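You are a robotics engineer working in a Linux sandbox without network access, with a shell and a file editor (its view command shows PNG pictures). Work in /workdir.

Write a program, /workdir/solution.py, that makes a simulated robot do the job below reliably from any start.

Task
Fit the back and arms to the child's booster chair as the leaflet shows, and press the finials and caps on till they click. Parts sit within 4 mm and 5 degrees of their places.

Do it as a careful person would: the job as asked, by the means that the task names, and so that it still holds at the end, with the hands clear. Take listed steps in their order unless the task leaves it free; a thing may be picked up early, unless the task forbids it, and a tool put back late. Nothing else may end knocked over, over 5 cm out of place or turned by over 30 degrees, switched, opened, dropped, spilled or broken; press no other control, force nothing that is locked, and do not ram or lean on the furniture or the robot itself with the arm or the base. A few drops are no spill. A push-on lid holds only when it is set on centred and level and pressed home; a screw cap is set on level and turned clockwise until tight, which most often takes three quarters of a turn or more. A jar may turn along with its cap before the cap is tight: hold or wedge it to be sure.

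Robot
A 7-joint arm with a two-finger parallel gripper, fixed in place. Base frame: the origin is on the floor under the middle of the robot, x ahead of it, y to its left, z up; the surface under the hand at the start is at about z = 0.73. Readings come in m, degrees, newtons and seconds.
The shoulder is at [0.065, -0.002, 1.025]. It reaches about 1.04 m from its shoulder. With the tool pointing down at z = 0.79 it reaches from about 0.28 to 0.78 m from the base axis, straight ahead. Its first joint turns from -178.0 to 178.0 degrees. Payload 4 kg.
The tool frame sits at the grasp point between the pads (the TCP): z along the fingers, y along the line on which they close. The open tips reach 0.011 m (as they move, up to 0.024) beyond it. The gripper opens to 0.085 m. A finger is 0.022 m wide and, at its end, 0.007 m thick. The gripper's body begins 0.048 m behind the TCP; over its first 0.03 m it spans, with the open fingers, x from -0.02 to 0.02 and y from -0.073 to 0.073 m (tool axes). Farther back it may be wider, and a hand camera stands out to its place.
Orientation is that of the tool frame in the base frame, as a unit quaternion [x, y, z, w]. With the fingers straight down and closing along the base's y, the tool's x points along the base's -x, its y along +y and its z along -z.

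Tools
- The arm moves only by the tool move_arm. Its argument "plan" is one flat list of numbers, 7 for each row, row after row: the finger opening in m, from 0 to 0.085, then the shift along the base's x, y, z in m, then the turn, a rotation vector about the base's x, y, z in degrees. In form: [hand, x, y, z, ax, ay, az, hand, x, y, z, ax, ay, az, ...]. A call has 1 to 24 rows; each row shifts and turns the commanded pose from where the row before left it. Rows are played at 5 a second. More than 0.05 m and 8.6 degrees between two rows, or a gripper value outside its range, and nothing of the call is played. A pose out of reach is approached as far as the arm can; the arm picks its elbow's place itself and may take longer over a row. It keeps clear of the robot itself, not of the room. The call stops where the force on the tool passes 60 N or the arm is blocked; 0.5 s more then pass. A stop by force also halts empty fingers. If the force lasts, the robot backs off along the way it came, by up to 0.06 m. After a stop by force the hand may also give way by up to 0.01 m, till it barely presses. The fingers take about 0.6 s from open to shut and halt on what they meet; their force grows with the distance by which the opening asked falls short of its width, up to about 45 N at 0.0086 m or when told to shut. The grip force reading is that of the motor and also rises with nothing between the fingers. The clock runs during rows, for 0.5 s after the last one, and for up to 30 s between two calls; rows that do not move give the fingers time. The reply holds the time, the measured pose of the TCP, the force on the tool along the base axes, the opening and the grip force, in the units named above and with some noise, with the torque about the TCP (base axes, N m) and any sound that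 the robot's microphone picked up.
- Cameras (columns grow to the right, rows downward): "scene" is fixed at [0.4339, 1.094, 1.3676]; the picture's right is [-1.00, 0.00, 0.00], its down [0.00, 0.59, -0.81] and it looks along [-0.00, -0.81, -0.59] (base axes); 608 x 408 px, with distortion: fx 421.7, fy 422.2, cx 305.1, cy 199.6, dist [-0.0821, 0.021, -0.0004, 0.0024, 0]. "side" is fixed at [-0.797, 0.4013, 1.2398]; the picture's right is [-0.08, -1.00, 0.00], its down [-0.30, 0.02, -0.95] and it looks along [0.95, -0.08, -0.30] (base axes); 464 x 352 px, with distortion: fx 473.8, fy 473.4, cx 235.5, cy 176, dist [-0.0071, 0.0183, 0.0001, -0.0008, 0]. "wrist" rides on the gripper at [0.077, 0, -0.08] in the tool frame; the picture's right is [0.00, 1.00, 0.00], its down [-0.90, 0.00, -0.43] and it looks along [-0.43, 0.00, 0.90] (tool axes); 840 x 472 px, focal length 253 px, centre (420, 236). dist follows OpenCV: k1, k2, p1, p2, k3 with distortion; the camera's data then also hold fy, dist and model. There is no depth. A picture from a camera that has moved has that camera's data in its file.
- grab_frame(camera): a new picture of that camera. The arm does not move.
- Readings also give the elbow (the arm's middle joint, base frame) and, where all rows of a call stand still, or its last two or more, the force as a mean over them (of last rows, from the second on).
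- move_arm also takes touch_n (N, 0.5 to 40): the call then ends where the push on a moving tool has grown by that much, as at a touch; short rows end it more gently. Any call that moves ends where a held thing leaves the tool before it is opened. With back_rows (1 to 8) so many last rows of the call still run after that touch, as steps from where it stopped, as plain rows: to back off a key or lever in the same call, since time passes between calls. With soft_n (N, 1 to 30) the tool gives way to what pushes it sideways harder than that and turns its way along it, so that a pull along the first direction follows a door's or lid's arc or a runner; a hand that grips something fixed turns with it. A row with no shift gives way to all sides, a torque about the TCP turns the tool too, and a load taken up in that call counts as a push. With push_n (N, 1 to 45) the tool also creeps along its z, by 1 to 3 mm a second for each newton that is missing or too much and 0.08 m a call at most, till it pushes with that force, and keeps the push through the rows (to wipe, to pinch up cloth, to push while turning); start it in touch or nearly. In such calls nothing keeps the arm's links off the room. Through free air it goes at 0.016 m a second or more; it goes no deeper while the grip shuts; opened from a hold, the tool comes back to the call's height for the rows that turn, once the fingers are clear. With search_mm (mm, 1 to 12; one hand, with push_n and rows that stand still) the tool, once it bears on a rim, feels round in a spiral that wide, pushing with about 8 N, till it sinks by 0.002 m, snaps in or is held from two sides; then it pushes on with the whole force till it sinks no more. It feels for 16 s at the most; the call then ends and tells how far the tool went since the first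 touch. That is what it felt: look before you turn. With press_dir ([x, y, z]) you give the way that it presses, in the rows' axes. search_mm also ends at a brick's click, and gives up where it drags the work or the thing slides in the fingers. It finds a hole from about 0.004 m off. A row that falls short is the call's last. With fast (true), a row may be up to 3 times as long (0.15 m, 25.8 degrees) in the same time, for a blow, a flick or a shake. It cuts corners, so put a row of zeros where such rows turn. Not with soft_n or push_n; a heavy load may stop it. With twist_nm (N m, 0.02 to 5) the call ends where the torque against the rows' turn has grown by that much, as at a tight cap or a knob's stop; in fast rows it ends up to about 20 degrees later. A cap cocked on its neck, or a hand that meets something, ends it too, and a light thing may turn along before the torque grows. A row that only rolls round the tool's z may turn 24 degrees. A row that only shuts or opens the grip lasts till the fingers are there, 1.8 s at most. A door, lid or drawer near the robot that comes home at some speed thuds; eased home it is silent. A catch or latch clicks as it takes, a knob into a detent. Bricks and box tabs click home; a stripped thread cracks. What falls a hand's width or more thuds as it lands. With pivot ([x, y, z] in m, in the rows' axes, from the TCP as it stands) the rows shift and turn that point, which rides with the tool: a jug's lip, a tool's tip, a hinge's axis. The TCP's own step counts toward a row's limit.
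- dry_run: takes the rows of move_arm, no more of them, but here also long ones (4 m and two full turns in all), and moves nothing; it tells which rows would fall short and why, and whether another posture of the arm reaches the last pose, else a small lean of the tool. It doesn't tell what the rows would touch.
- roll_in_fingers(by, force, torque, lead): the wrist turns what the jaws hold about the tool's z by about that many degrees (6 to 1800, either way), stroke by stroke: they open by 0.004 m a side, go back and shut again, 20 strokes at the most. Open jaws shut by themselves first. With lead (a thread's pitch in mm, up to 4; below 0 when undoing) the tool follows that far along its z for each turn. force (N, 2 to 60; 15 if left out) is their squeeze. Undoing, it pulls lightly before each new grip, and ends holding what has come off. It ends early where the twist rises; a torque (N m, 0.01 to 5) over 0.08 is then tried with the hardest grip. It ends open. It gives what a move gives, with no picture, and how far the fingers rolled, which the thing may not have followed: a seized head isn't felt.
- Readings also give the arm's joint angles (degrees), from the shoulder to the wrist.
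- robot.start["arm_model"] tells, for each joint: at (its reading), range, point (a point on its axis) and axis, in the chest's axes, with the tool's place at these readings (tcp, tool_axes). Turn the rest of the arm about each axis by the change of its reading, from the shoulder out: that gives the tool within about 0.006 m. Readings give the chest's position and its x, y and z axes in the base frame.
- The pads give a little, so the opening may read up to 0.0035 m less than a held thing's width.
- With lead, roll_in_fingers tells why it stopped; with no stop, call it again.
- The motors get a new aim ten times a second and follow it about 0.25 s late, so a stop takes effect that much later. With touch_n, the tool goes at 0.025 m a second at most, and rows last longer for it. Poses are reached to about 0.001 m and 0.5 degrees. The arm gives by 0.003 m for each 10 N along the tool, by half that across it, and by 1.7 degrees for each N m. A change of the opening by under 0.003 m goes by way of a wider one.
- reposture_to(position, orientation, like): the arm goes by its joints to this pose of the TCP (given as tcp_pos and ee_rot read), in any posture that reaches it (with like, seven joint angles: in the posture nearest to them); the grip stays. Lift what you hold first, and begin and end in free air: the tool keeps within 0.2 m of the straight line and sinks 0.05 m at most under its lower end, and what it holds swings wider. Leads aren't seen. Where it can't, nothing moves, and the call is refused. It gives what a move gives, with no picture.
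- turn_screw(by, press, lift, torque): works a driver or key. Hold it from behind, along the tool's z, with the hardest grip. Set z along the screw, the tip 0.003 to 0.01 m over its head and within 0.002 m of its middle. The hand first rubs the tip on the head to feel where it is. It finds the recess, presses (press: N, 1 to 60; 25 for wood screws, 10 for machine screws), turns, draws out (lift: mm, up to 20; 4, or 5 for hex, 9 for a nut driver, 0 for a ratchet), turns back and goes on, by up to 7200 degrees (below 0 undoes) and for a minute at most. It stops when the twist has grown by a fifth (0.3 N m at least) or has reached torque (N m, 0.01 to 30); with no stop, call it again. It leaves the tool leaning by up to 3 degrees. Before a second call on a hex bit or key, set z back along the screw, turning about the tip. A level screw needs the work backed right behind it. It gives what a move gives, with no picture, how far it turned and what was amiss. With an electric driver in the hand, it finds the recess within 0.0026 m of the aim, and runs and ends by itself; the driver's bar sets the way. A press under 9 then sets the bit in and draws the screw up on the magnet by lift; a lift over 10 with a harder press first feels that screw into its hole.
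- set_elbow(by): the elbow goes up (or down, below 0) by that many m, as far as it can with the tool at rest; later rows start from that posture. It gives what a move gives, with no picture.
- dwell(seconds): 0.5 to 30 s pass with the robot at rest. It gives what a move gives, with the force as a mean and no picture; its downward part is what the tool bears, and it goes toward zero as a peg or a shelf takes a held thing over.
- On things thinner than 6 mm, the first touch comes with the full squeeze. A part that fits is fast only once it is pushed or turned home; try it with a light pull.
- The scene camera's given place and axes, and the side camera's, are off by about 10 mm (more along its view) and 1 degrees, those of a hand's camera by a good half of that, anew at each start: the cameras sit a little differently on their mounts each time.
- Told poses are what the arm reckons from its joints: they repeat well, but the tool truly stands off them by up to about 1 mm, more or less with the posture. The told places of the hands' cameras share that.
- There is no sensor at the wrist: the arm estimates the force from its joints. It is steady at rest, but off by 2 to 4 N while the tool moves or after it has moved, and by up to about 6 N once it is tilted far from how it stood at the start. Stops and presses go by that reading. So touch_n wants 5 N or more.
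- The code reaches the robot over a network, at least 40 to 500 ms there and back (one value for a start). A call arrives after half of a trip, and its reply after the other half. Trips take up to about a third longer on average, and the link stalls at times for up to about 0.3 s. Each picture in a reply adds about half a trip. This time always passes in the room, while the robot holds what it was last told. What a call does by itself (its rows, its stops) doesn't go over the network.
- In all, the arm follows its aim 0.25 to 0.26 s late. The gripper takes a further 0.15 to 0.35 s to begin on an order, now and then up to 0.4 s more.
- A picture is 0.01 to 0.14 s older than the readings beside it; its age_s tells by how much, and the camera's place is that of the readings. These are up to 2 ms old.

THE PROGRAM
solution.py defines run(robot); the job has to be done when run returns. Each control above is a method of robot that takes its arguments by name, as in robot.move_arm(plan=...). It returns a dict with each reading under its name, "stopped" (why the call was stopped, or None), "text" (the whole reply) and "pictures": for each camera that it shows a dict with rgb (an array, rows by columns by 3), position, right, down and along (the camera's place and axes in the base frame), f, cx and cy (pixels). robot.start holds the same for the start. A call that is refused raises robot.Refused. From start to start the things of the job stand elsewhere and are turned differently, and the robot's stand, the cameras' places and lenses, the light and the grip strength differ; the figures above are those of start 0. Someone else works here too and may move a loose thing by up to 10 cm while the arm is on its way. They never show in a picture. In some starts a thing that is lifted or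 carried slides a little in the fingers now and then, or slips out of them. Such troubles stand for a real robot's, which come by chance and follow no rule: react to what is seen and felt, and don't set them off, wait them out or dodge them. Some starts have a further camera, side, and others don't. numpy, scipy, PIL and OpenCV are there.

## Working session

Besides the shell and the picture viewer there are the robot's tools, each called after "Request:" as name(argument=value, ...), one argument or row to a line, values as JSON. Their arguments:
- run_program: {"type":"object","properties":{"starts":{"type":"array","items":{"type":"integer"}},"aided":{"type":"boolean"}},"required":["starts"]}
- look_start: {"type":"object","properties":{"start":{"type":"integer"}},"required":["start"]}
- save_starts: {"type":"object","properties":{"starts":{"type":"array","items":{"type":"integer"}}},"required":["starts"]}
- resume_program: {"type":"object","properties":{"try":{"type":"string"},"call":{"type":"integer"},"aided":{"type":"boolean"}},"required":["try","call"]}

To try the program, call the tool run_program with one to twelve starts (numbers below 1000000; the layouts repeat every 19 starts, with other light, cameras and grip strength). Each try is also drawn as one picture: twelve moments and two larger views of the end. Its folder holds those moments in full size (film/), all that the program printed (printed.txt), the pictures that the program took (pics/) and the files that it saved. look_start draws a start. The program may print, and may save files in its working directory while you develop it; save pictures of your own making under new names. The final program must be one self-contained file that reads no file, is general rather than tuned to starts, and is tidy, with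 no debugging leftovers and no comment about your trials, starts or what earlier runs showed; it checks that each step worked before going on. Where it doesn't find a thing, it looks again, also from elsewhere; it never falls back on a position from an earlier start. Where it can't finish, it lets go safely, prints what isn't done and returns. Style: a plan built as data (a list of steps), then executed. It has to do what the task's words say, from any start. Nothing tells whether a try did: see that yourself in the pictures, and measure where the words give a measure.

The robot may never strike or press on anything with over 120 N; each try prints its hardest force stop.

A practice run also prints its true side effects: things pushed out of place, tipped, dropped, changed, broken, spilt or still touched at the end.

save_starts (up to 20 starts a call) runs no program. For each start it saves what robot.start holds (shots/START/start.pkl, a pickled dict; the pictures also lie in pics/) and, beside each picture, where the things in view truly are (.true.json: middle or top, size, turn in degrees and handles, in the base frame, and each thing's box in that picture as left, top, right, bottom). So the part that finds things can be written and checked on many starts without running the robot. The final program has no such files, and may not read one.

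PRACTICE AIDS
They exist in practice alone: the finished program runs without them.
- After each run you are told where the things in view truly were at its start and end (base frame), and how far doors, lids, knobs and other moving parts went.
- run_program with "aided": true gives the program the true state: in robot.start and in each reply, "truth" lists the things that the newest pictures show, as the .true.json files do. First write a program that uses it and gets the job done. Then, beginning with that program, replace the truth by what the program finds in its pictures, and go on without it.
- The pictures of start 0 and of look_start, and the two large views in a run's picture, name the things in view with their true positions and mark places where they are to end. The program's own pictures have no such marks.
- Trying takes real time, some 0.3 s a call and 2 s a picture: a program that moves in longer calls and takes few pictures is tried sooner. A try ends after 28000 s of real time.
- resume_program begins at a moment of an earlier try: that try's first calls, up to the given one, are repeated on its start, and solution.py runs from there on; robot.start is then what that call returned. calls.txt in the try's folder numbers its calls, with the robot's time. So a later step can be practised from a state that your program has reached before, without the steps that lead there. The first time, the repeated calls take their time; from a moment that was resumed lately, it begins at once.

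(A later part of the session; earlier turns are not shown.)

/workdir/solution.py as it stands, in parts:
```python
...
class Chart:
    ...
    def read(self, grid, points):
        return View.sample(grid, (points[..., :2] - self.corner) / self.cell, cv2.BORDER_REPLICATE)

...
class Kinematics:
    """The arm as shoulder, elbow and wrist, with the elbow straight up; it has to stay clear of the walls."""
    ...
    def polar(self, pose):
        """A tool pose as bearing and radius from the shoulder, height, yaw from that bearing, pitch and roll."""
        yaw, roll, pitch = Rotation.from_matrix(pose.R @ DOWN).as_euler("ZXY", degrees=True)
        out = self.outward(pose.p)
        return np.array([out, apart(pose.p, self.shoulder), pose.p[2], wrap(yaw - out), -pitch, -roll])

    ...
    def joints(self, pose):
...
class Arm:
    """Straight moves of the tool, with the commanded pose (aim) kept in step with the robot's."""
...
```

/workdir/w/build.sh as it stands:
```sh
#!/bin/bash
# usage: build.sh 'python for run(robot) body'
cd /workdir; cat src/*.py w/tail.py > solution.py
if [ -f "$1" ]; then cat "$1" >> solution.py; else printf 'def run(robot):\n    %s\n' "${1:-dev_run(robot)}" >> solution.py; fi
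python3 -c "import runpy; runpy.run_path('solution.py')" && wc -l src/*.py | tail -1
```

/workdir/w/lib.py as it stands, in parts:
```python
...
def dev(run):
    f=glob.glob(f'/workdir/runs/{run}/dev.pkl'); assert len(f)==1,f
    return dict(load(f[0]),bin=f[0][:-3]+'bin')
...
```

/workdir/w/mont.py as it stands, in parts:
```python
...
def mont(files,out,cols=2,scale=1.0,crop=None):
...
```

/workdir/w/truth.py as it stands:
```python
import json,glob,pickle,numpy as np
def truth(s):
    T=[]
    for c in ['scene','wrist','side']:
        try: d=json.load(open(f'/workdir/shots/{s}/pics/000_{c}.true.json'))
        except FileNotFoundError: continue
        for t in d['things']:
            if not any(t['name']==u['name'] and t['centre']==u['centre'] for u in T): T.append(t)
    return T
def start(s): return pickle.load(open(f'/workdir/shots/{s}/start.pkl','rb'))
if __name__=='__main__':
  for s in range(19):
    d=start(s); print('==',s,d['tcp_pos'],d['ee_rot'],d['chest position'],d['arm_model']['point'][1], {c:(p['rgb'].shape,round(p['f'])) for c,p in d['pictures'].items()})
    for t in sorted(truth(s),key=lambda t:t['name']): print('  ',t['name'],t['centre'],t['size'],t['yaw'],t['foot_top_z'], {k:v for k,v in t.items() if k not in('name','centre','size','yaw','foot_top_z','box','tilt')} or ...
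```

Request:
run_program(
  starts=[231,232,233,234,235,236,237,238,239,240],
)

```text
start 231: the program ran to its end; ended at 564 s after 359 calls; force stops 0; side effects: none; picture: runs/048_start231/film.png
truly, at the start (base frame, m): booster chair seat middle [0.488, 0.411, 0.759], turned -46.0 degrees; chair back post middle [0.673, 0.278, 0.844], turned -48.0 degrees; chair back post middle [0.641, 0.314, 0.844], turned -48.0 degrees; chair arm post middle [0.525, 0.144, 0.795], turned -48.0 degrees; chair arm post middle [0.492, 0.18, 0.795], turned -48.0 degrees; chair spindle middle [0.636, 0.245, 0.826], turned -48.0 degrees; chair spindle middle [0.604, 0.28, 0.826], turned -48.0 degrees; chair spindle middle [0.599, 0.211, 0.826], turned -48.0 degrees; chair spindle middle [0.567, 0.247, 0.826], turned -48.0 degrees; chair spindle middle [0.562, 0.178, 0.826], turned -48.0 degrees; chair armrest middle [0.246, 0.519, 0.736], turned 58.0 degrees; chair armrest middle [0.407, 0.65, 0.736], turned -25.0 degrees; red crest rail middle [0.736, 0.227, 0.747], turned 57.0 degrees; red chair finial middle [0.328, 0.321, 0.741], turned 69.0 degrees; red chair finial middle [0.414, 0.25, 0.741], turned -32.0 degrees; dark armrest cap middle [0.236, 0.374, 0.738], turned 167.0 degrees
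truly, at the end (base frame, m): booster chair seat middle [0.454, 0.38, 0.759], turned -46.0 degrees; chair back post middle [0.596, 0.366, 0.864], turned -46.0 degrees; chair back post middle [0.445, 0.521, 0.864], turned -15.0 degrees; chair arm post middle [0.338, 0.417, 0.815], turned -1.0 degrees; chair arm post middle [0.487, 0.262, 0.815], turned -48.0 degrees; chair spindle middle [0.545, 0.418, 0.846], turned -90.0 degrees; chair spindle middle [0.495, 0.47, 0.846], turned 28.0 degrees; chair spindle middle [0.47, 0.495, 0.846], turned -92.0 degrees; chair spindle middle [0.52, 0.444, 0.846], turned -31.0 degrees; chair spindle middle [0.57, 0.392, 0.846], turned 44.0 degrees; chair armrest middle [0.537, 0.309, 0.857], turned -46.0 degrees; chair armrest middle [0.387, 0.464, 0.857], turned -46.0 degrees; red crest rail middle [0.521, 0.444, 0.943], turned -46.0 degrees; red chair finial middle [0.596, 0.366, 0.971], turned 98.0 degrees; red chair finial middle [0.445, 0.521, 0.971], turned -17.0 degrees; dark armrest cap middle [0.338, 0.417, 0.872], turned 166.0 degrees
The chair is put together.

start 232: the program ran to its end; ended at 638 s after 350 calls; force stops 0; side effects: none; picture: runs/048_start232/film.png
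truly, at the start (base frame, m): booster chair seat middle [0.411, 0.411, 0.759], turned -45.0 degrees; chair back post middle [0.652, 0.309, 0.844], turned -47.0 degrees; chair back post middle [0.62, 0.345, 0.844], turned -47.0 degrees; chair arm post middle [0.505, 0.174, 0.795], turned -47.0 degrees; chair arm post middle [0.473, 0.209, 0.795], turned -47.0 degrees; chair spindle middle [0.616, 0.275, 0.826], turned -47.0 degrees; chair spindle middle [0.583, 0.311, 0.826], turned -47.0 degrees; chair spindle middle [0.579, 0.241, 0.826], turned -47.0 degrees; chair spindle middle [0.546, 0.277, 0.826], turned -47.0 degrees; chair spindle middle [0.542, 0.208, 0.826], turned -47.0 degrees; chair armrest middle [0.565, 0.491, 0.736], turned -134.0 degrees; chair armrest middle [0.355, 0.65, 0.736], turned -75.0 degrees; red crest rail middle [0.667, 0.235, 0.747], turned 39.0 degrees; red chair finial middle [0.234, 0.36, 0.741], turned 40.0 degrees; red chair finial middle [0.285, 0.526, 0.741], turned -48.0 degrees; dark armrest cap middle [0.263, 0.304, 0.738], turned 91.0 degrees
truly, at the end (base frame, m): booster chair seat middle [0.411, 0.411, 0.759], turned -45.0 degrees; chair back post middle [0.552, 0.399, 0.864], turned -31.0 degrees; chair back post middle [0.4, 0.552, 0.864], turned -15.0 degrees; chair arm post middle [0.446, 0.294, 0.815], turned -29.0 degrees; chair arm post middle [0.293, 0.446, 0.815], turned -15.0 degrees; chair spindle middle [0.45, 0.501, 0.846], turned 30.0 degrees; chair spindle middle [0.501, 0.45, 0.846], turned 30.0 degrees; chair spindle middle [0.425, 0.527, 0.846], turned -90.0 degrees; chair spindle middle [0.476, 0.476, 0.846], turned -30.0 degrees; chair spindle middle [0.527, 0.425, 0.846], turned 30.0 degrees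; chair armrest middle [0.494, 0.342, 0.857], turned -45.0 degrees; chair armrest middle [0.342, 0.494, 0.857], turned -45.0 degrees; red crest rail middle [0.476, 0.476, 0.943], turned -45.0 degrees; red chair finial middle [0.4, 0.552, 0.972], turned 98.0 degrees; red chair finial middle [0.552, 0.399, 0.971], turned 160.0 degrees; dark armrest cap middle [0.293, 0.446, 0.872], turned 94.0 degrees
Trying to fit the crest rail at 0 mm: the crest rail is not between the fingers.
The chair is put together.

start 233: the program ran to its end; ended at 741 s after 416 calls; force stops 0; side effects: none; picture: runs/048_start233/film.png
truly, at the start (base frame, m): booster chair seat middle [0.459, 0.592, 0.759], turned -124.0 degrees; chair back post middle [0.633, 0.449, 0.844], turned -42.0 degrees; chair back post middle [0.598, 0.481, 0.844], turned -42.0 degrees; chair arm post middle [0.5, 0.299, 0.795], turned -42.0 degrees; chair arm post middle [0.464, 0.331, 0.795], turned -42.0 degrees; chair spindle middle [0.6, 0.411, 0.826], turned -42.0 degrees; chair spindle middle [0.564, 0.443, 0.826], turned -42.0 degrees; chair spindle middle [0.567, 0.374, 0.826], turned -42.0 degrees; chair spindle middle [0.531, 0.406, 0.826], turned -42.0 degrees; chair spindle middle [0.533, 0.337, 0.826], turned -42.0 degrees; chair armrest middle [0.148, 0.675, 0.736], turned 77.0 degrees; chair armrest middle [0.305, 0.774, 0.736], turned -62.0 degrees; red crest rail middle [0.685, 0.383, 0.747], turned -144.0 degrees; red chair finial middle [0.283, 0.444, 0.741], turned -151.0 degrees; red chair finial middle [0.404, 0.297, 0.741], turned 108.0 degrees; dark armrest cap middle [0.232, 0.488, 0.738], turned -164.0 degrees
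truly, at the end (base frame, m): booster chair seat middle [0.366, 0.463, 0.759], turned -123.0 degrees; chair back post middle [0.384, 0.322, 0.864], turned -35.0 degrees; chair back post middle [0.503, 0.503, 0.864], turned -35.0 degrees; chair arm post middle [0.377, 0.585, 0.815], turned -18.0 degrees; chair arm post middle [0.258, 0.405, 0.815], turned -19.0 degrees; chair spindle middle [0.404, 0.352, 0.846], turned -168.0 degrees; chair spindle middle [0.483, 0.472, 0.846], turned -33.0 degrees; chair spindle middle [0.443, 0.412, 0.846], turned -34.0 degrees; chair spindle middle [0.423, 0.382, 0.846], turned -64.0 degrees; chair spindle middle [0.463, 0.442, 0.846], turned -33.0 degrees; chair armrest middle [0.434, 0.548, 0.857], turned -123.0 degrees; chair armrest middle [0.315, 0.368, 0.857], turned -123.0 degrees; red crest rail middle [0.443, 0.412, 0.943], turned -123.0 degrees; red chair finial middle [0.503, 0.503, 0.971], turned -171.0 degrees; red chair finial middle [0.384, 0.322, 0.971], turned 44.0 degrees; dark armrest cap middle [0.377, 0.585, 0.872], turned -168.0 degrees
Trying to draw the seat within reach: the seat is not where it was.
The chair is put together.

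start 234: the program ran to its end; ended at 648 s after 415 calls; force stops 0; side effects: none; picture: runs/048_start234/film.png
truly, at the start (base frame, m): booster chair seat middle [0.472, 0.514, 0.759], turned -137.0 degrees; chair back post middle [0.635, 0.344, 0.844], turned -53.0 degrees; chair back post middle [0.606, 0.382, 0.844], turned -53.0 degrees; chair arm post middle [0.476, 0.223, 0.795], turned -53.0 degrees; chair arm post middle [0.447, 0.261, 0.795], turned -53.0 degrees; chair spindle middle [0.596, 0.314, 0.826], turned -53.0 degrees; chair spindle middle [0.566, 0.352, 0.826], turned -53.0 degrees; chair spindle middle [0.556, 0.284, 0.826], turned -53.0 degrees; chair spindle middle [0.527, 0.322, 0.826], turned -53.0 degrees; chair spindle middle [0.516, 0.253, 0.826], turned -53.0 degrees; chair armrest middle [0.447, 0.769, 0.736], turned -42.0 degrees; chair armrest middle [0.325, 0.73, 0.736], turned -41.0 degrees; red crest rail middle [0.661, 0.239, 0.747], turned -135.0 degrees; red chair finial middle [0.337, 0.358, 0.741], turned -47.0 degrees; red chair finial middle [0.161, 0.53, 0.741], turned 78.0 degrees; dark armrest cap middle [0.213, 0.483, 0.738], turned 17.0 degrees
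truly, at the end (base frame, m): booster chair seat middle [0.386, 0.441, 0.759], turned -136.0 degrees; chair back post middle [0.373, 0.3, 0.864], turned -47.0 degrees; chair back post middle [0.528, 0.451, 0.864], turned -32.0 degrees; chair arm post middle [0.268, 0.408, 0.815], turned -17.0 degrees; chair arm post middle [0.423, 0.558, 0.815], turned -31.0 degrees; chair spindle middle [0.502, 0.426, 0.846], turned -61.0 degrees; chair spindle middle [0.398, 0.325, 0.846], turned -76.0 degrees; chair spindle middle [0.476, 0.4, 0.846], turned -46.0 degrees; chair spindle middle [0.424, 0.35, 0.846], turned -76.0 degrees; chair spindle middle [0.45, 0.375, 0.846], turned -31.0 degrees; chair armrest middle [0.316, 0.359, 0.857], turned -136.0 degrees; chair armrest middle [0.47, 0.51, 0.857], turned -136.0 degrees; red crest rail middle [0.45, 0.375, 0.943], turned -136.0 degrees; red chair finial middle [0.528, 0.451, 0.971], turned -63.0 degrees; red chair finial middle [0.373, 0.3, 0.971], turned 32.0 degrees; dark armrest cap middle [0.423, 0.558, 0.872], turned 1.0 degrees
The chair is put together.

start 235: the program ran to its end; ended at 653 s after 399 calls; force stops 0; side effects: none; picture: runs/048_start235/film.png
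truly, at the start (base frame, m): booster chair seat middle [0.711, 0.098, 0.759], turned -91.0 degrees; chair back post middle [0.785, -0.119, 0.844], turned -74.0 degrees; chair back post middle [0.771, -0.073, 0.844], turned -74.0 degrees; chair arm post middle [0.593, -0.175, 0.795], turned -74.0 degrees; chair arm post middle [0.579, -0.129, 0.795], turned -74.0 degrees; chair spindle middle [0.737, -0.133, 0.826], turned -74.0 degrees; chair spindle middle [0.723, -0.087, 0.826], turned -74.0 degrees; chair spindle middle [0.689, -0.147, 0.826], turned -74.0 degrees; chair spindle middle [0.675, -0.101, 0.826], turned -74.0 degrees; chair spindle middle [0.641, -0.161, 0.826], turned -74.0 degrees; chair armrest middle [0.777, 0.274, 0.736], turned -82.0 degrees; chair armrest middle [0.698, 0.355, 0.736], turned -83.0 degrees; red crest rail middle [0.649, -0.241, 0.747], turned -6.0 degrees; red chair finial middle [0.546, 0.075, 0.741], turned -172.0 degrees; red chair finial middle [0.513, 0.266, 0.741], turned -114.0 degrees; dark armrest cap middle [0.495, -0.042, 0.738], turned 122.0 degrees
truly, at the end (base frame, m): booster chair seat middle [0.616, 0.106, 0.759], turned -91.0 degrees; chair back post middle [0.707, -0.003, 0.864], turned -58.0 degrees; chair back post middle [0.71, 0.213, 0.864], turned -60.0 degrees; chair arm post middle [0.558, -0.002, 0.815], turned -59.0 degrees; chair arm post middle [0.56, 0.214, 0.815], turned -31.0 degrees; chair spindle middle [0.709, 0.141, 0.846], turned -105.0 degrees; chair spindle middle [0.708, 0.033, 0.846], turned 46.0 degrees; chair spindle middle [0.709, 0.105, 0.846], turned -45.0 degrees; chair spindle middle [0.709, 0.177, 0.846], turned 15.0 degrees; chair spindle middle [0.708, 0.069, 0.846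], turned 1.0 degrees; chair armrest middle [0.625, -0.002, 0.857], turned -91.0 degrees; chair armrest middle [0.628, 0.214, 0.857], turned -91.0 degrees; red crest rail middle [0.708, 0.105, 0.943], turned 89.0 degrees; red chair finial middle [0.707, -0.003, 0.971], turned -168.0 degrees; red chair finial middle [0.71, 0.213, 0.971], turned -128.0 degrees; dark armrest cap middle [0.558, -0.002, 0.872], turned -160.0 degrees
Trying to fit the spindle at 72 mm: the part slipped out of the fingers.
The chair is put together.

start 236: the program ran to its end; ended at 674 s after 361 calls; force stops 0; side effects: none; picture: runs/048_start236/film.png
truly, at the start (base frame, m): booster chair seat middle [0.374, 0.442, 0.759], turned -45.0 degrees; chair back post middle [0.623, 0.361, 0.844], turned -44.0 degrees; chair back post middle [0.589, 0.395, 0.844], turned -44.0 degrees; chair arm post middle [0.483, 0.218, 0.795], turned -44.0 degrees; chair arm post middle [0.449, 0.252, 0.795], turned -44.0 degrees; chair spindle middle [0.588, 0.326, 0.826], turned -44.0 degrees; chair spindle middle [0.554, 0.359, 0.826], turned -44.0 degrees; chair spindle middle [0.553, 0.29, 0.826], turned -44.0 degrees; chair spindle middle [0.519, 0.323, 0.826], turned -44.0 degrees; chair spindle middle [0.518, 0.254, 0.826], turned -44.0 degrees; chair armrest middle [0.537, 0.533, 0.736], turned -147.0 degrees; chair armrest middle [0.343, 0.746, 0.736], turned -47.0 degrees; red crest rail middle [0.611, 0.24, 0.747], turned 33.0 degrees; red chair finial middle [0.13, 0.545, 0.741], turned 91.0 degrees; red chair finial middle [0.177, 0.37, 0.741], turned 151.0 degrees; dark armrest cap middle [0.212, 0.537, 0.738], turned 18.0 degrees
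truly, at the end (base frame, m): booster chair seat middle [0.359, 0.422, 0.759], turned -56.0 degrees; chair back post middle [0.495, 0.383, 0.864], turned -45.0 degrees; chair back post middle [0.376, 0.563, 0.864], turned -26.0 degrees; chair arm post middle [0.37, 0.3, 0.815], turned -41.0 degrees; chair arm post middle [0.25, 0.479, 0.815], turned -12.0 degrees; chair spindle middle [0.415, 0.503, 0.846], turned 19.0 degrees; chair spindle middle [0.395, 0.533, 0.846], turned -101.0 degrees; chair spindle middle [0.435, 0.473, 0.846], turned -27.0 degrees; chair spindle middle [0.475, 0.413, 0.846], turned 4.0 degrees; chair spindle middle [0.455, 0.443, 0.846], turned 18.0 degrees; chair armrest middle [0.427, 0.337, 0.857], turned -56.0 degrees; chair armrest middle [0.307, 0.517, 0.857], turned -56.0 degrees; red crest rail middle [0.435, 0.473, 0.942], turned 124.0 degrees; red chair finial middle [0.376, 0.563, 0.971], turned 64.0 degrees; red chair finial middle [0.495, 0.383, 0.971], turned 110.0 degrees; dark armrest cap middle [0.37, 0.3, 0.872], turned -8.0 degrees
The chair is put together.

start 237: the program ran to its end; ended at 497 s after 311 calls; force stops 0; side effects: none; picture: runs/048_start237/film.png
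truly, at the start (base frame, m): booster chair seat middle [0.415, 0.397, 0.759], turned -43.0 degrees; chair back post middle [0.627, 0.268, 0.844], turned -45.0 degrees; chair back post middle [0.594, 0.302, 0.844], turned -45.0 degrees; chair arm post middle [0.485, 0.127, 0.795], turned -45.0 degrees; chair arm post middle [0.451, 0.162, 0.795], turned -45.0 degrees; chair spindle middle [0.592, 0.233, 0.826], turned -45.0 degrees; chair spindle middle [0.558, 0.267, 0.826], turned -45.0 degrees; chair spindle middle [0.556, 0.198, 0.826], turned -45.0 degrees; chair spindle middle [0.522, 0.232, 0.826], turned -45.0 degrees; chair spindle middle [0.521, 0.162, 0.826], turned -45.0 degrees; chair armrest middle [0.376, 0.621, 0.736], turned -54.0 degrees; chair armrest middle [0.238, 0.607, 0.736], turned -47.0 degrees; red crest rail middle [0.712, 0.219, 0.747], turned 41.0 degrees; red chair finial middle [0.122, 0.454, 0.741], turned 143.0 degrees; red chair finial middle [0.596, 0.463, 0.741], turned -124.0 degrees; dark armrest cap middle [0.211, 0.485, 0.738], turned 87.0 degrees
truly, at the end (base frame, m): booster chair seat middle [0.415, 0.397, 0.759], turned -43.0 degrees; chair back post middle [0.557, 0.39, 0.864], turned -44.0 degrees; chair back post middle [0.4, 0.538, 0.864], turned -13.0 degrees; chair arm post middle [0.454, 0.281, 0.815], turned -31.0 degrees; chair arm post middle [0.297, 0.429, 0.815], turned -15.0 degrees; chair spindle middle [0.452, 0.489, 0.846], turned 31.0 degrees; chair spindle middle [0.505, 0.44, 0.846], turned -89.0 degrees; chair spindle middle [0.426, 0.514, 0.846], turned -74.0 degrees; chair spindle middle [0.478, 0.464, 0.846], turned -29.0 degrees; chair spindle middle [0.531, 0.415, 0.846], turned 47.0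 degrees; chair armrest middle [0.501, 0.33, 0.857], turned -43.0 degrees; chair armrest middle [0.343, 0.479, 0.857], turned -43.0 degrees; red crest rail middle [0.478, 0.464, 0.943], turned 137.0 degrees; red chair finial middle [0.4, 0.538, 0.971], turned 133.0 degrees; red chair finial middle [0.557, 0.39, 0.971], turned -110.0 degrees; dark armrest cap middle [0.297, 0.429, 0.872], turned 71.0 degrees
The chair is put together.

start 238: the program ran to its end; ended at 580 s after 374 calls; force stops 0; side effects: none; picture: runs/048_start238/film.png
truly, at the start (base frame, m): booster chair seat middle [0.404, 0.454, 0.759], turned -43.0 degrees; chair back post middle [0.601, 0.31, 0.844], turned -47.0 degrees; chair back post middle [0.568, 0.345, 0.844], turned -47.0 degrees; chair arm post middle [0.455, 0.173, 0.795], turned -47.0 degrees; chair arm post middle [0.422, 0.208, 0.795], turned -47.0 degrees; chair spindle middle [0.564, 0.276, 0.826], turned -47.0 degrees; chair spindle middle [0.531, 0.311, 0.826], turned -47.0 degrees; chair spindle middle [0.528, 0.241, 0.826], turned -47.0 degrees; chair spindle middle [0.495, 0.276, 0.826], turned -47.0 degrees; chair spindle middle [0.492, 0.207, 0.826], turned -47.0 degrees; chair armrest middle [0.325, 0.621, 0.736], turned -43.0 degrees; chair armrest middle [0.124, 0.577, 0.736], turned 111.0 degrees; red crest rail middle [0.596, 0.193, 0.747], turned -134.0 degrees; red chair finial middle [0.191, 0.388, 0.741], turned -158.0 degrees; red chair finial middle [0.437, 0.658, 0.741], turned -84.0 degrees; dark armrest cap middle [0.195, 0.496, 0.738], turned 85.0 degrees
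truly, at the end (base frame, m): booster chair seat middle [0.404, 0.454, 0.759], turned -43.0 degrees; chair back post middle [0.546, 0.449, 0.864], turned -28.0 degrees; chair back post middle [0.387, 0.595, 0.864], turned -14.0 degrees; chair arm post middle [0.285, 0.484, 0.815], turned -12.0 degrees; chair arm post middle [0.444, 0.339, 0.815], turned -28.0 degrees; chair spindle middle [0.44, 0.546, 0.846], turned -73.0 degrees; chair spindle middle [0.466, 0.522, 0.846], turned -27.0 degrees; chair spindle middle [0.519, 0.473, 0.846], turned 32.0 degrees; chair spindle middle [0.413, 0.571, 0.846], turned 47.0 degrees; chair spindle middle [0.493, 0.497, 0.846], turned 17.0 degrees; chair armrest middle [0.49, 0.388, 0.857], turned -43.0 degrees; chair armrest middle [0.331, 0.535, 0.857], turned -43.0 degrees; red crest rail middle [0.466, 0.522, 0.943], turned 137.0 degrees; red chair finial middle [0.546, 0.449, 0.971], turned -126.0 degrees; red chair finial middle [0.387, 0.595, 0.971], turned -80.0 degrees; dark armrest cap middle [0.444, 0.339, 0.872], turned 13.0 degrees
The chair is put together.

start 239: the program ran to its end; ended at 1049 s after 582 calls; force stops 0; side effects: none; picture: runs/048_start239/film.png
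truly, at the start (base frame, m): booster chair seat middle [0.308, 0.466, 0.759], turned -45.0 degrees; chair back post middle [0.589, 0.356, 0.844], turned -48.0 degrees; chair back post middle [0.557, 0.392, 0.844], turned -48.0 degrees; chair arm post middle [0.441, 0.222, 0.795], turned -48.0 degrees; chair arm post middle [0.409, 0.258, 0.795], turned -48.0 degrees; chair spindle middle [0.552, 0.323, 0.826], turned -48.0 degrees; chair spindle middle [0.52, 0.358, 0.826], turned -48.0 degrees; chair spindle middle [0.515, 0.289, 0.826], turned -48.0 degrees; chair spindle middle [0.483, 0.325, 0.826], turned -48.0 degrees; chair spindle middle [0.478, 0.256, 0.826], turned -48.0 degrees; chair armrest middle [0.302, 0.696, 0.736], turned -42.0 degrees; chair armrest middle [0.223, 0.732, 0.736], turned -42.0 degrees; red crest rail middle [0.544, 0.552, 0.747], turned -25.0 degrees; red chair finial middle [0.142, 0.583, 0.741], turned 173.0 degrees; red chair finial middle [0.362, 0.619, 0.741], turned 161.0 degrees; dark armrest cap middle [0.179, 0.365, 0.738], turned -118.0 degrees
truly, at the end (base frame, m): booster chair seat middle [0.308, 0.466, 0.759], turned -45.0 degrees; chair back post middle [0.449, 0.455, 0.864], turned -30.0 degrees; chair back post middle [0.297, 0.608, 0.864], turned 0.0 degrees; chair arm post middle [0.344, 0.349, 0.815], turned -31.0 degrees; chair arm post middle [0.191, 0.501, 0.815], turned -16.0 degrees; chair spindle middle [0.343, 0.314, 0.737], turned -31.0 degrees; chair spindle middle [0.321, 0.584, 0.846], turned -120.0 degrees; chair spindle middle [0.348, 0.557, 0.846], turned -93.0 degrees; chair spindle middle [0.399, 0.506, 0.846], turned -120.0 degrees; chair spindle middle [0.373, 0.531, 0.846], turned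 -15.0 degrees; chair armrest middle [0.238, 0.55, 0.857], turned -45.0 degrees; chair armrest middle [0.392, 0.397, 0.857], turned -45.0 degrees; red crest rail middle [0.544, 0.552, 0.747], turned -25.0 degrees; red chair finial middle [0.142, 0.583, 0.741], turned 173.0 degrees; red chair finial middle [0.362, 0.619, 0.741], turned 161.0 degrees; dark armrest cap middle [0.179, 0.365, 0.738], turned -118.0 degrees
Trying to fit the armrest at 108 mm: the armrest does not go into its place.
Trying to fit the spindle at -36 mm: a move ended early (out of reach, approached as far as the arm can).
Trying to fit the spindle at -36 mm: a move ended early (out of reach, approached as far as the arm can).
Trying to fit the spindle at -36 mm: a move ended early (out of reach, approached as far as the arm can).
Trying to fit the spindle at -36 mm: a move ended early (out of reach, approached as far as the arm can).
Trying to fit the spindle at 36 mm: a move ended early (out of reach, approached as far as the arm can).
Trying to fit the spindle at 36 mm: a move ended early (out of reach, approached as far as the arm can).
Trying to fit the spindle at 36 mm: a move ended early (out of reach, approached as far as the arm can).
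Trying to fit the spindle at 72 mm: a move ended early (out of reach, approached as far as the arm can).
Trying to fit the spindle at 72 mm: a move ended early (stopped in row 3: the arm was blocked (upper arm on something outside); the commanded pose is now the measured one).
Trying to fit the spindle at 72 mm: the part slipped out of the fingers.
Trying to fit the spindle at 72 mm: a move ended early (stopped in row 3: the arm was blocked (upper arm on something outside); the commanded pose is now the measured one).
Trying to fit the spindle at 72 mm: a move ended early (out of reach, approached as far as the arm can).
Trying to fit the spindle at 72 mm: the spindle is not between the fingers.
Trying to fit the spindle at 72 mm: a move ended early (out of reach, approached as far as the arm can).
Trying to fit the spindle at 72 mm: a move ended early (out of reach, approached as far as the arm can).
Not done: fit the spindle at 72 mm; fit the crest rail at 0 mm; fit the finial at -108 mm; fit the finial at 108 mm; fit the cap at -108 mm; fit the cap at 108 mm; look the chair over

start 240: the program ran to its end; ended at 583 s after 382 calls; force stops 0; side effects: none; picture: runs/048_start240/film.png
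truly, at the start (base frame, m): booster chair seat middle [0.431, 0.424, 0.759], turned -121.0 degrees; chair back post middle [0.662, 0.314, 0.844], turned -44.0 degrees; chair back post middle [0.627, 0.347, 0.844], turned -44.0 degrees; chair arm post middle [0.523, 0.17, 0.795], turned -44.0 degrees; chair arm post middle [0.488, 0.203, 0.795], turned -44.0 degrees; chair spindle middle [0.627, 0.278, 0.826], turned -44.0 degrees; chair spindle middle [0.593, 0.311, 0.826], turned -44.0 degrees; chair spindle middle [0.592, 0.242, 0.826], turned -44.0 degrees; chair spindle middle [0.558, 0.275, 0.826], turned -44.0 degrees; chair spindle middle [0.558, 0.206, 0.826], turned -44.0 degrees; chair armrest middle [0.656, 0.509, 0.736], turned -122.0 degrees; chair armrest middle [0.384, 0.662, 0.736], turned 151.0 degrees; red crest rail middle [0.689, 0.253, 0.747], turned -141.0 degrees; red chair finial middle [0.189, 0.517, 0.741], turned -54.0 degrees; red chair finial middle [0.203, 0.443, 0.741], turned -40.0 degrees; dark armrest cap middle [0.358, 0.237, 0.738], turned 51.0 degrees
truly, at the end (base frame, m): booster chair seat middle [0.398, 0.372, 0.759], turned -121.0 degrees; chair back post middle [0.422, 0.232, 0.864], turned -46.0 degrees; chair back post middle [0.533, 0.417, 0.864], turned -31.0 degrees; chair arm post middle [0.404, 0.494, 0.815], turned 0.0 degrees; chair arm post middle [0.293, 0.309, 0.815], turned -16.0 degrees; chair spindle middle [0.44, 0.262, 0.846], turned -46.0 degrees; chair spindle middle [0.496, 0.355, 0.846], turned -31.0 degrees; chair spindle middle [0.514, 0.386, 0.846], turned -15.0 degrees; chair spindle middle [0.477, 0.324, 0.846], turned -31.0 degrees; chair spindle middle [0.459, 0.293, 0.846], turned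 -31.0 degrees; chair armrest middle [0.462, 0.459, 0.857], turned -121.0 degrees; chair armrest middle [0.352, 0.274, 0.857], turned -121.0 degrees; red crest rail middle [0.477, 0.324, 0.943], turned -121.0 degrees; red chair finial middle [0.533, 0.417, 0.971], turned -85.0 degrees; red chair finial middle [0.422, 0.232, 0.971], turned -84.0 degrees; dark armrest cap middle [0.404, 0.494, 0.872], turned 36.0 degrees
The chair is put together.
```

View /workdir/runs/048_start239/film.png

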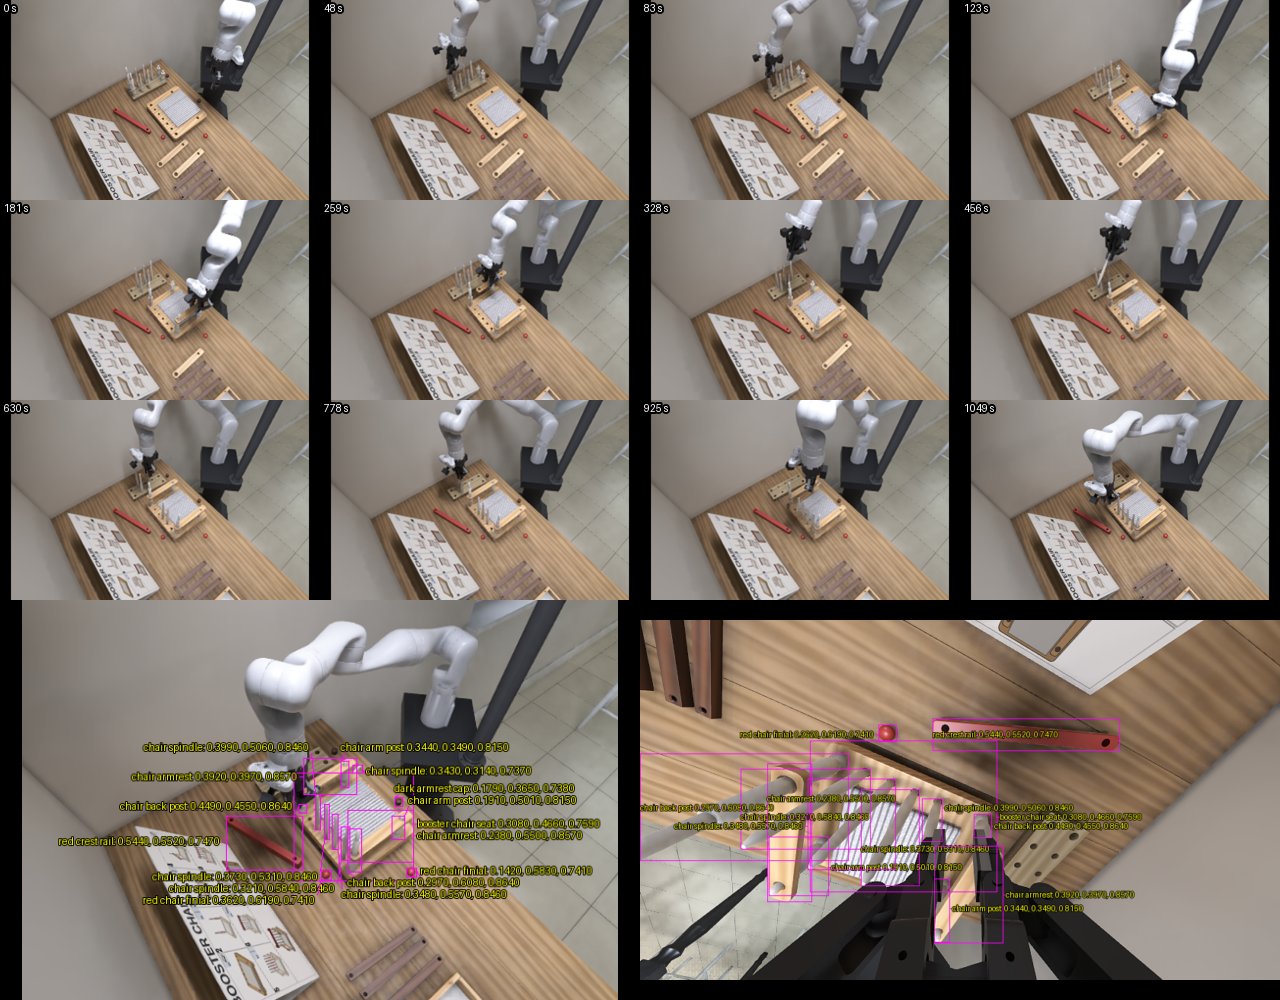

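```bash
cd /workdir/runs/048_start239; ls . | head; ls pics | wc -l; ls pics | head -4; sed -n 1,6p calls.txt | cut -c1-250; grep -n "reach\|blocked\|leant" calls.txt | cut -c1-200 | head -20; cat /workdir/w/mont.py
```

```text
calls.txt
film
film.png
pics
printed.txt
solution.py
342
000_scene.json
000_scene.png
000_side.json
000_side.png
1 0.1 s grab_frame
2 0.6 s grab_frame
3 1.0 s grab_frame
4 2.7 s move_arm
5 4.7 s move_arm
6 10.8 s reposture_to
import cv2,numpy as np,sys
def mont(files,out,cols=2,scale=1.0,crop=None):
    ims=[cv2.imread(f) if isinstance(f,str) else f for f in files]
    if crop: ims=[i[crop[1]:crop[3],crop[0]:crop[2]] for i in ims]
    ims=[cv2.resize(i,None,fx=scale,fy=scale,interpolation=cv2.INTER_CUBIC if scale>1 else cv2.INTER_AREA) for i in ims]
    h=max(i.shape[0] for i in ims); w=max(i.shape[1] for i in ims)
    ims=[np.pad(i,((0,h-i.shape[0]),(0,w-i.shape[1]),(0,0))) for i in ims]
    while len(ims)%cols: ims.append(ims[0]*0)
    cv2.imwrite(out,np.vstack([np.hstack(ims[i:i+cols]) for i in range(0,len(ims),cols)]))
```

```bash
cd /workdir; cat > w/ends.py <<'E'
import sys,glob,cv2,json,numpy as np,re
from mont import mont
ims=[]
for d in sorted(glob.glob(f'/workdir/runs/{sys.argv[1]}_start*')):
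    f=sorted(glob.glob(d+'/pics/*_wrist.png'))[-2]; im=cv2.imread(f)
    b,g,r=[c.astype(int) for c in cv2.split(im)]; m=((r>1.9*g)&(r>1.9*b)&(r>70)).astype(np.uint8); n,l,st,c=cv2.connectedComponentsWithStats(cv2.dilate(m,np.ones((5,5))))
    x,y=c[1+st[1:,4].argmax()].astype(int) if n>1 else (420,236)
    x0=int(np.clip(x-150,0,840-300)); y0=int(np.clip(y-90,0,472-260)); im=im[y0:y0+260,x0:x0+300].copy()
    cv2.putText(im,d.split('start')[1],(4,18),0,0.6,(0,255,255),2); ims.append(im)
mont(ims,'/workdir/w/a.png',cols=5,scale=1.0)
E
cd w; python3 ends.py 048; cd ..; w/build.sh 'dev_run(robot)'
```

```text
  2185 total
```

View /workdir/w/a.png

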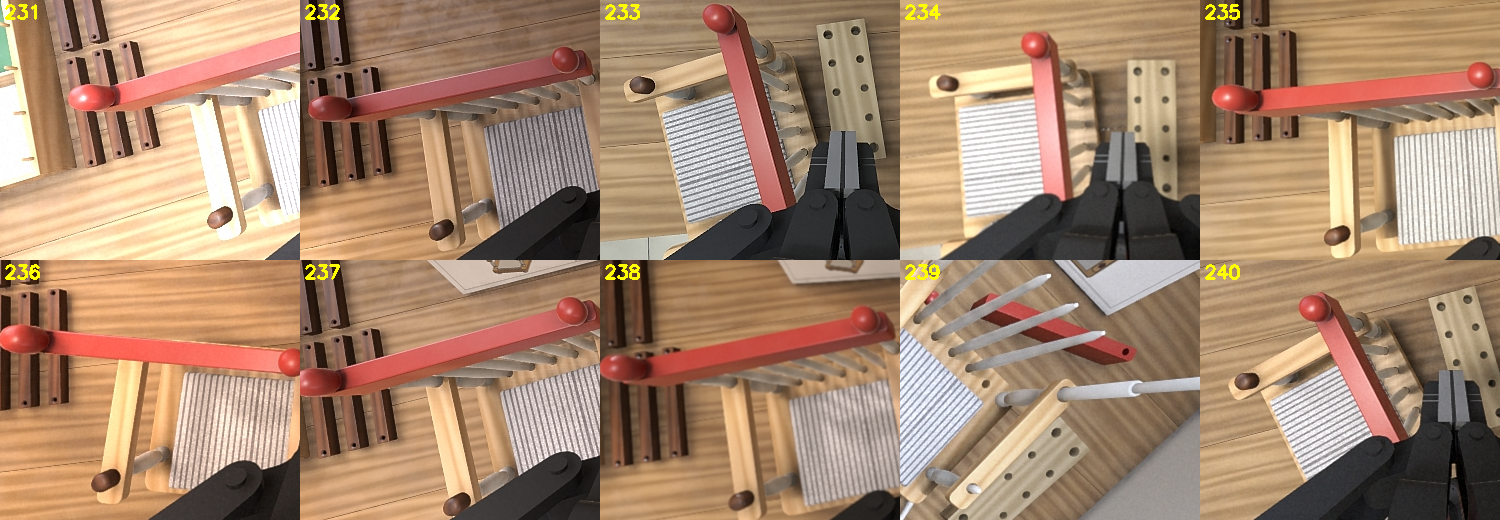

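Request:
run_program(
  starts=[239],
  aided=true,
)

```text
start 239: the program ran to its end; ended at 567 s after 319 calls; force stops 0; side effects: none; picture: runs/049_start239/film.png
truly, at the start (base frame, m): booster chair seat middle [0.308, 0.466, 0.759], turned -45.0 degrees; chair back post middle [0.589, 0.356, 0.844], turned -48.0 degrees; chair back post middle [0.557, 0.392, 0.844], turned -48.0 degrees; chair arm post middle [0.441, 0.222, 0.795], turned -48.0 degrees; chair arm post middle [0.409, 0.258, 0.795], turned -48.0 degrees; chair spindle middle [0.552, 0.323, 0.826], turned -48.0 degrees; chair spindle middle [0.52, 0.358, 0.826], turned -48.0 degrees; chair spindle middle [0.515, 0.289, 0.826], turned -48.0 degrees; chair spindle middle [0.483, 0.325, 0.826], turned -48.0 degrees; chair spindle middle [0.478, 0.256, 0.826], turned -48.0 degrees; chair armrest middle [0.302, 0.696, 0.736], turned -42.0 degrees; chair armrest middle [0.223, 0.732, 0.736], turned -42.0 degrees; red crest rail middle [0.544, 0.552, 0.747], turned -25.0 degrees; red chair finial middle [0.142, 0.583, 0.741], turned 173.0 degrees; red chair finial middle [0.362, 0.619, 0.741], turned 161.0 degrees; dark armrest cap middle [0.179, 0.365, 0.738], turned -118.0 degrees
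truly, at the end (base frame, m): booster chair seat middle [0.308, 0.466, 0.759], turned -45.0 degrees; chair back post middle [0.45, 0.455, 0.864], turned -30.0 degrees; chair back post middle [0.297, 0.608, 0.864], turned -3.0 degrees; chair arm post middle [0.344, 0.349, 0.815], turned -33.0 degrees; chair arm post middle [0.191, 0.501, 0.815], turned -15.0 degrees; chair spindle middle [0.399, 0.506, 0.846], turned 30.0 degrees; chair spindle middle [0.322, 0.582, 0.846], turned -105.0 degrees; chair spindle middle [0.373, 0.531, 0.846], turned -16.0 degrees; chair spindle middle [0.348, 0.557, 0.846], turned 14.0 degrees; chair spindle middle [0.424, 0.48, 0.846], turned 30.0 degrees; chair armrest middle [0.239, 0.55, 0.857], turned -45.0 degrees; chair armrest middle [0.391, 0.397, 0.857], turned -45.0 degrees; red crest rail middle [0.373, 0.532, 0.943], turned 135.0 degrees; red chair finial middle [0.297, 0.608, 0.971], turned 175.0 degrees; red chair finial middle [0.45, 0.455, 0.971], turned -138.0 degrees; dark armrest cap middle [0.191, 0.501, 0.872], turned -119.0 degrees
finished 566.1
```

```bash
cd /workdir/runs/048_start239; awk '$2>215 && $2<560{printf "%s:%s:%s ", $1,$2,substr($4,1,1)}' calls.txt | fold -w 220; echo; ls pics | sed -n '150,160p' | paste -sd' '; grep -n "set_\|elb -\?1[0-9][0-9]" ../049_start239/dev.txt | cut -c1-170 | head; cd /workdir/w; python3 - <<'E'
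from lib import *
D=dev('049_start239'); print(D['ground'][0], D['states'][-1]['kin'])
E
```

```text
119:215.6:m 120:215.8:g 121:218.2:m 122:218.5:g 123:222.8:m 124:223.0:g 125:226.5:m 126:226.7:g 127:230.9:m 128:231.2:g 129:233.8:m 130:234.1:g 131:237.0:m 132:237.2:g 133:240.1:m 134:240.3:g 135:242.6:m 136:242.8:g 137:
245.8:m 138:246.0:g 139:248.5:m 140:248.8:g 141:251.2:m 142:251.5:g 143:253.8:m 144:254.0:g 145:255.5:m 146:255.7:g 147:258.9:m 148:259.1:g 149:261.2:m 150:261.4:g 151:264.8:m 152:265.1:g 153:266.8:m 154:267.0:g 155:269.
6:m 156:269.8:g 157:271.7:m 158:271.9:g 159:274.5:m 160:274.8:g 161:276.8:m 162:277.0:g 163:279.6:m 164:279.9:g 165:281.8:m 166:282.0:g 167:284.6:m 168:284.8:g 169:286.7:m 170:286.9:g 171:289.5:m 172:289.7:g 173:292.6:m 
174:292.8:g 175:295.2:m 176:295.5:g 177:301.3:m 178:303.2:m 179:304.2:m 180:310.9:m 181:313.8:m 182:315.1:m 183:316.4:m 184:319.3:m 185:320.8:m 186:322.2:s 187:323.6:m 188:325.0:s 189:326.4:m 190:326.6:g 191:328.3:m 192:
328.5:g 193:331.1:s 194:333.6:m 195:333.9:g 196:335.7:s 197:337.3:m 198:337.5:g 199:338.9:s 200:342.0:m 201:342.3:g 202:347.1:s 203:350.2:m 204:350.4:g 205:351.6:m 206:354.9:m 207:355.1:g 208:357.2:m 209:358.6:m 210:361.
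0:s 211:364.6:m 212:364.8:g 213:367.2:m 214:367.4:g 215:371.7:m 216:371.9:g 217:374.6:m 218:374.8:g 219:377.7:m 220:377.9:g 221:380.8:m 222:381.1:g 223:383.5:m 224:383.8:g 225:387.0:m 226:387.2:g 227:389.3:m 228:390.9:m 
229:392.2:m 230:392.4:g 231:395.6:s 232:397.5:m 233:397.7:g 234:398.8:m 235:401.4:m 236:402.7:m 237:404.1:m 238:406.5:s 239:409.6:m 240:410.0:g 241:412.4:m 242:412.7:g 243:416.5:m 244:416.8:g 245:418.6:m 246:420.4:m 247:
421.9:m 248:422.1:g 249:425.2:s 250:428.8:m 251:429.0:g 252:430.1:m 253:432.6:m 254:435.0:m 255:436.3:m 256:438.6:s 257:442.8:m 258:443.8:m 259:444.8:s 260:446.3:m 261:448.5:s 262:449.8:m 263:451.6:s 264:452.8:m 265:453.
0:g 266:454.5:s 267:456.2:m 268:456.5:g 269:459.5:s 270:463.2:m 271:463.5:g 272:465.5:s 273:467.2:m 274:467.4:g 275:468.8:s 276:472.7:m 277:473.0:g 278:476.6:s 279:481.8:m 280:482.7:m 281:484.2:s 282:485.5:m 283:487.4:s 
284:489.0:m 285:490.8:s 286:492.3:m 287:494.3:s 288:495.2:m 289:495.4:g 290:497.9:m 291:498.1:g 292:501.7:s 293:505.4:m 294:505.6:g 295:508.1:s 296:509.8:m 297:510.1:g 298:514.1:m 299:514.4:g 300:518.4:m 301:520.1:s 302:
523.4:m 303:524.4:m 304:525.9:s 305:527.2:m 306:529.0:s 307:530.5:m 308:532.5:s 309:534.0:m 310:535.5:s 311:536.5:m 312:536.7:g 313:538.6:s 314:540.3:m 315:540.5:g 316:543.1:s 317:546.1:m 318:546.3:g 319:548.5:s 320:550.
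1:m 321:550.4:g 322:552.0:s 323:555.3:m 324:555.5:g 325:559.8:m 
207_wrist.png 222_wrist.json 222_wrist.png 225_wrist.json 225_wrist.png 228_wrist.json 228_wrist.png 231_wrist.json 231_wrist.png 234_wrist.json 234_wrist.png
34:[ 19  45.5]   set_ 0 {'by': 0.15} [0.521  0.9099] [63 60  0  0] F [0.1, -0.7, 0.9] T [0.16, 0.03, -0.01] gap 84.8 elb -34 out of reach, approached as far as the arm ca
43:[ 25  57.5] == set_down (state 5) cost 1.7 back post 0 seat
80:[ 41  88.4] == set_down (state 12) cost 1.7 back post 0 seat
122:[ 59 115.5] == set_down (state 19) cost 0.2 arm post 0 seat
159:[ 75 142.4] == set_down (state 26) cost 0.2 arm post 0 seat
198:[ 92 171.6] == set_down (state 33) cost 3.0 armrest 0 seat
262:[119 216.9] == set_down (state 40) cost 4.8 armrest 0 seat
324:[145 261.6] == set_down (state 47) cost 0.2 spindle 0 seat
361:[161 288.1] == set_down (state 54) cost 0.3 spindle 0 seat
398:[177 315.9] == set_down (state 61) cost 0.3 spindle 0 seat
[[ 0.70718064 -0.70703292  0.29769553]] {'shoulder': array([0.0601, 0.0001, 1.0249]), 'upper': np.float64(0.4207360930559678), 'fore': np.float64(0.3144512362831478), 'tool': np.float64(0.30950080775338845), 'walls': array([[ 0.70718064, -0.70703292,  0.29769553]])}
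```

```bash
cd /workdir; cat > w/exp.py <<'E'
def run(robot):
    arm = Arm(robot); k = arm.kin
    def show(tag):
        r = arm.reply; print(tag, np.round(k.polar(arm.pose), 2), 'q', r['joint angles'], 'model', np.round(k.joints(arm.pose)), 'elbow', r['elbow'], 'sway', round(arm.sway, 3), r['text'].splitlines()[-1][:100])
    show('start')
    for by in (0.15, 0.15, -0.02, 0.15):
        arm.reply = robot.set_elbow(by=by); show(by)
    pose = arm.pose
    arm.reply = robot.reposture_to(position=pose.p.tolist(), like=k.joints(pose).tolist(), orientation=Rotation.from_matrix(pose.R).as_quat().tolist()); show('rep')
E
python3 - <<'E'
import re,glob
s=''.join(open(f).read() for f in sorted(glob.glob('/workdir/src/*.py')))
s+='''
Kinematics.__init__ = lambda s, st: s.__dict__.update({'shoulder': np.array([0.0601, 0.0001, 1.0249]), 'upper': 0.42074, 'fore': 0.31445, 'tool': 0.3095, 'walls': np.array([[ 0.70718064, -0.70703292,  0.29769553]])})
np.set_printoptions(suppress=True, linewidth=200)
'''+open('/workdir/w/exp.py').read()
open('/workdir/solution.py','w').write(s)
E
```

```text
(no output)
```

Request:
resume_program(
  try="048_start239",
  call=185,
)

```text
start 239: the program ran to its end; ended at 337 s after 5 calls; force stops 0; side effects: none; picture: runs/050_start239/film.png
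truly, at the start (base frame, m): booster chair seat middle [0.308, 0.466, 0.759], turned -45.0 degrees; chair back post middle [0.589, 0.356, 0.844], turned -48.0 degrees; chair back post middle [0.557, 0.392, 0.844], turned -48.0 degrees; chair arm post middle [0.441, 0.222, 0.795], turned -48.0 degrees; chair arm post middle [0.409, 0.258, 0.795], turned -48.0 degrees; chair spindle middle [0.552, 0.323, 0.826], turned -48.0 degrees; chair spindle middle [0.52, 0.358, 0.826], turned -48.0 degrees; chair spindle middle [0.515, 0.289, 0.826], turned -48.0 degrees; chair spindle middle [0.483, 0.325, 0.826], turned -48.0 degrees; chair spindle middle [0.478, 0.256, 0.826], turned -48.0 degrees; chair armrest middle [0.302, 0.696, 0.736], turned -42.0 degrees; chair armrest middle [0.223, 0.732, 0.736], turned -42.0 degrees; red crest rail middle [0.544, 0.552, 0.747], turned -25.0 degrees; red chair finial middle [0.142, 0.583, 0.741], turned 173.0 degrees; red chair finial middle [0.362, 0.619, 0.741], turned 161.0 degrees; dark armrest cap middle [0.179, 0.365, 0.738], turned -118.0 degrees
truly, at the end (base frame, m): booster chair seat middle [0.308, 0.466, 0.759], turned -45.0 degrees; chair back post middle [0.449, 0.455, 0.864], turned -30.0 degrees; chair back post middle [0.297, 0.608, 0.864], turned 0.0 degrees; chair arm post middle [0.344, 0.349, 0.815], turned -31.0 degrees; chair arm post middle [0.191, 0.501, 0.815], turned -16.0 degrees; chair spindle middle [0.553, 0.322, 0.826], turned -48.0 degrees; chair spindle middle [0.52, 0.358, 0.826], turned -48.0 degrees; chair spindle middle [0.516, 0.289, 0.826], turned -48.0 degrees; chair spindle middle [0.483, 0.324, 0.826], turned -48.0 degrees; chair spindle middle [0.479, 0.255, 0.826], turned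 -48.0 degrees; chair armrest middle [0.238, 0.55, 0.857], turned -45.0 degrees; chair armrest middle [0.183, 0.688, 0.736], turned -42.0 degrees; red crest rail middle [0.544, 0.552, 0.747], turned -25.0 degrees; red chair finial middle [0.142, 0.583, 0.741], turned 173.0 degrees; red chair finial middle [0.362, 0.619, 0.741], turned 161.0 degrees; dark armrest cap middle [0.179, 0.365, 0.738], turned -118.0 degrees
start [ 62.86   0.55   0.97 -17.33  36.26  -0.33] q [41.6, 24.6, -39.4, 109.8, -113.0, -34.3, 98.9] model [ 71.  19.   0. 111.  43.  22. -62.] elbow [0.1921, 0.109, 1.409] sway -0.089 chest axes: [[1.0, 0.0, 0.0], [0.0, 1.0, 0.0], [0.0, 0.0, 1.0]]
0.15 [ 62.82   0.55   0.97 -17.28  36.16  -0.38] q [47.9, 22.5, -30.3, 110.0, -118.2, -30.6, 102.7] model [ 71.  19.   0. 111.  42.  22. -61.] elbow [0.171, 0.1131, 1.4151] sway -0.068 chest axes: [[1.0, 0.0, 0.0], [0.0, 1.0, 0.0], [0.0, 0.0, 1.0]]
0.15 [ 62.83   0.55   0.97 -17.43  36.13  -0.31] q [60.6, 20.2, -13.3, 110.4, -128.3, -25.0, 110.6] model [ 71.  19.   0. 111.  42.  22. -62.] elbow [0.135, 0.122, 1.4202] sway -0.031 chest axes: [[1.0, 0.0, 0.0], [0.0, 1.0, 0.0], [0.0, 0.0, 1.0]]
-0.02 [ 62.81   0.55   0.97 -17.42  36.23  -0.27] q [37.2, 26.6, -46.2, 109.6, -109.8, -37.8, 96.8] model [ 71.  19.   0. 111.  43.  22. -62.] elbow [0.2109, 0.106, 1.403] sway -0.108 chest axes: [[1.0, 0.0, 0.0], [0.0, 1.0, 0.0], [0.0, 0.0, 1.0]]
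0.15 [ 62.83   0.55   0.97 -17.44  36.23  -0.27] q [53.4, 21.3, -22.9, 110.1, -122.4, -28.0, 105.9] model [ 71.  19.   0. 111.  43.  22. -62.] elbow [0.154, 0.1169, 1.4181] sway -0.051 chest axes: [[1.0, 0.0, 0.0], [0.0, 1.0, 0.0], [0.0, 0.0, 1.0]]
rep [ 62.83   0.55   0.97 -17.45  36.34  -0.22] q [72.7, 19.3, 2.5, 110.8, 41.1, 21.0, -60.3] model [ 71.  19.   0. 111.  43.  22. -62.] elbow [0.107, 0.132, 1.4219] sway -0.001 chest axes: [[1.0, 0.0, 0.0], [0.0, 1.0, 0.0], [0.0, 0.0, 1.0]]
```

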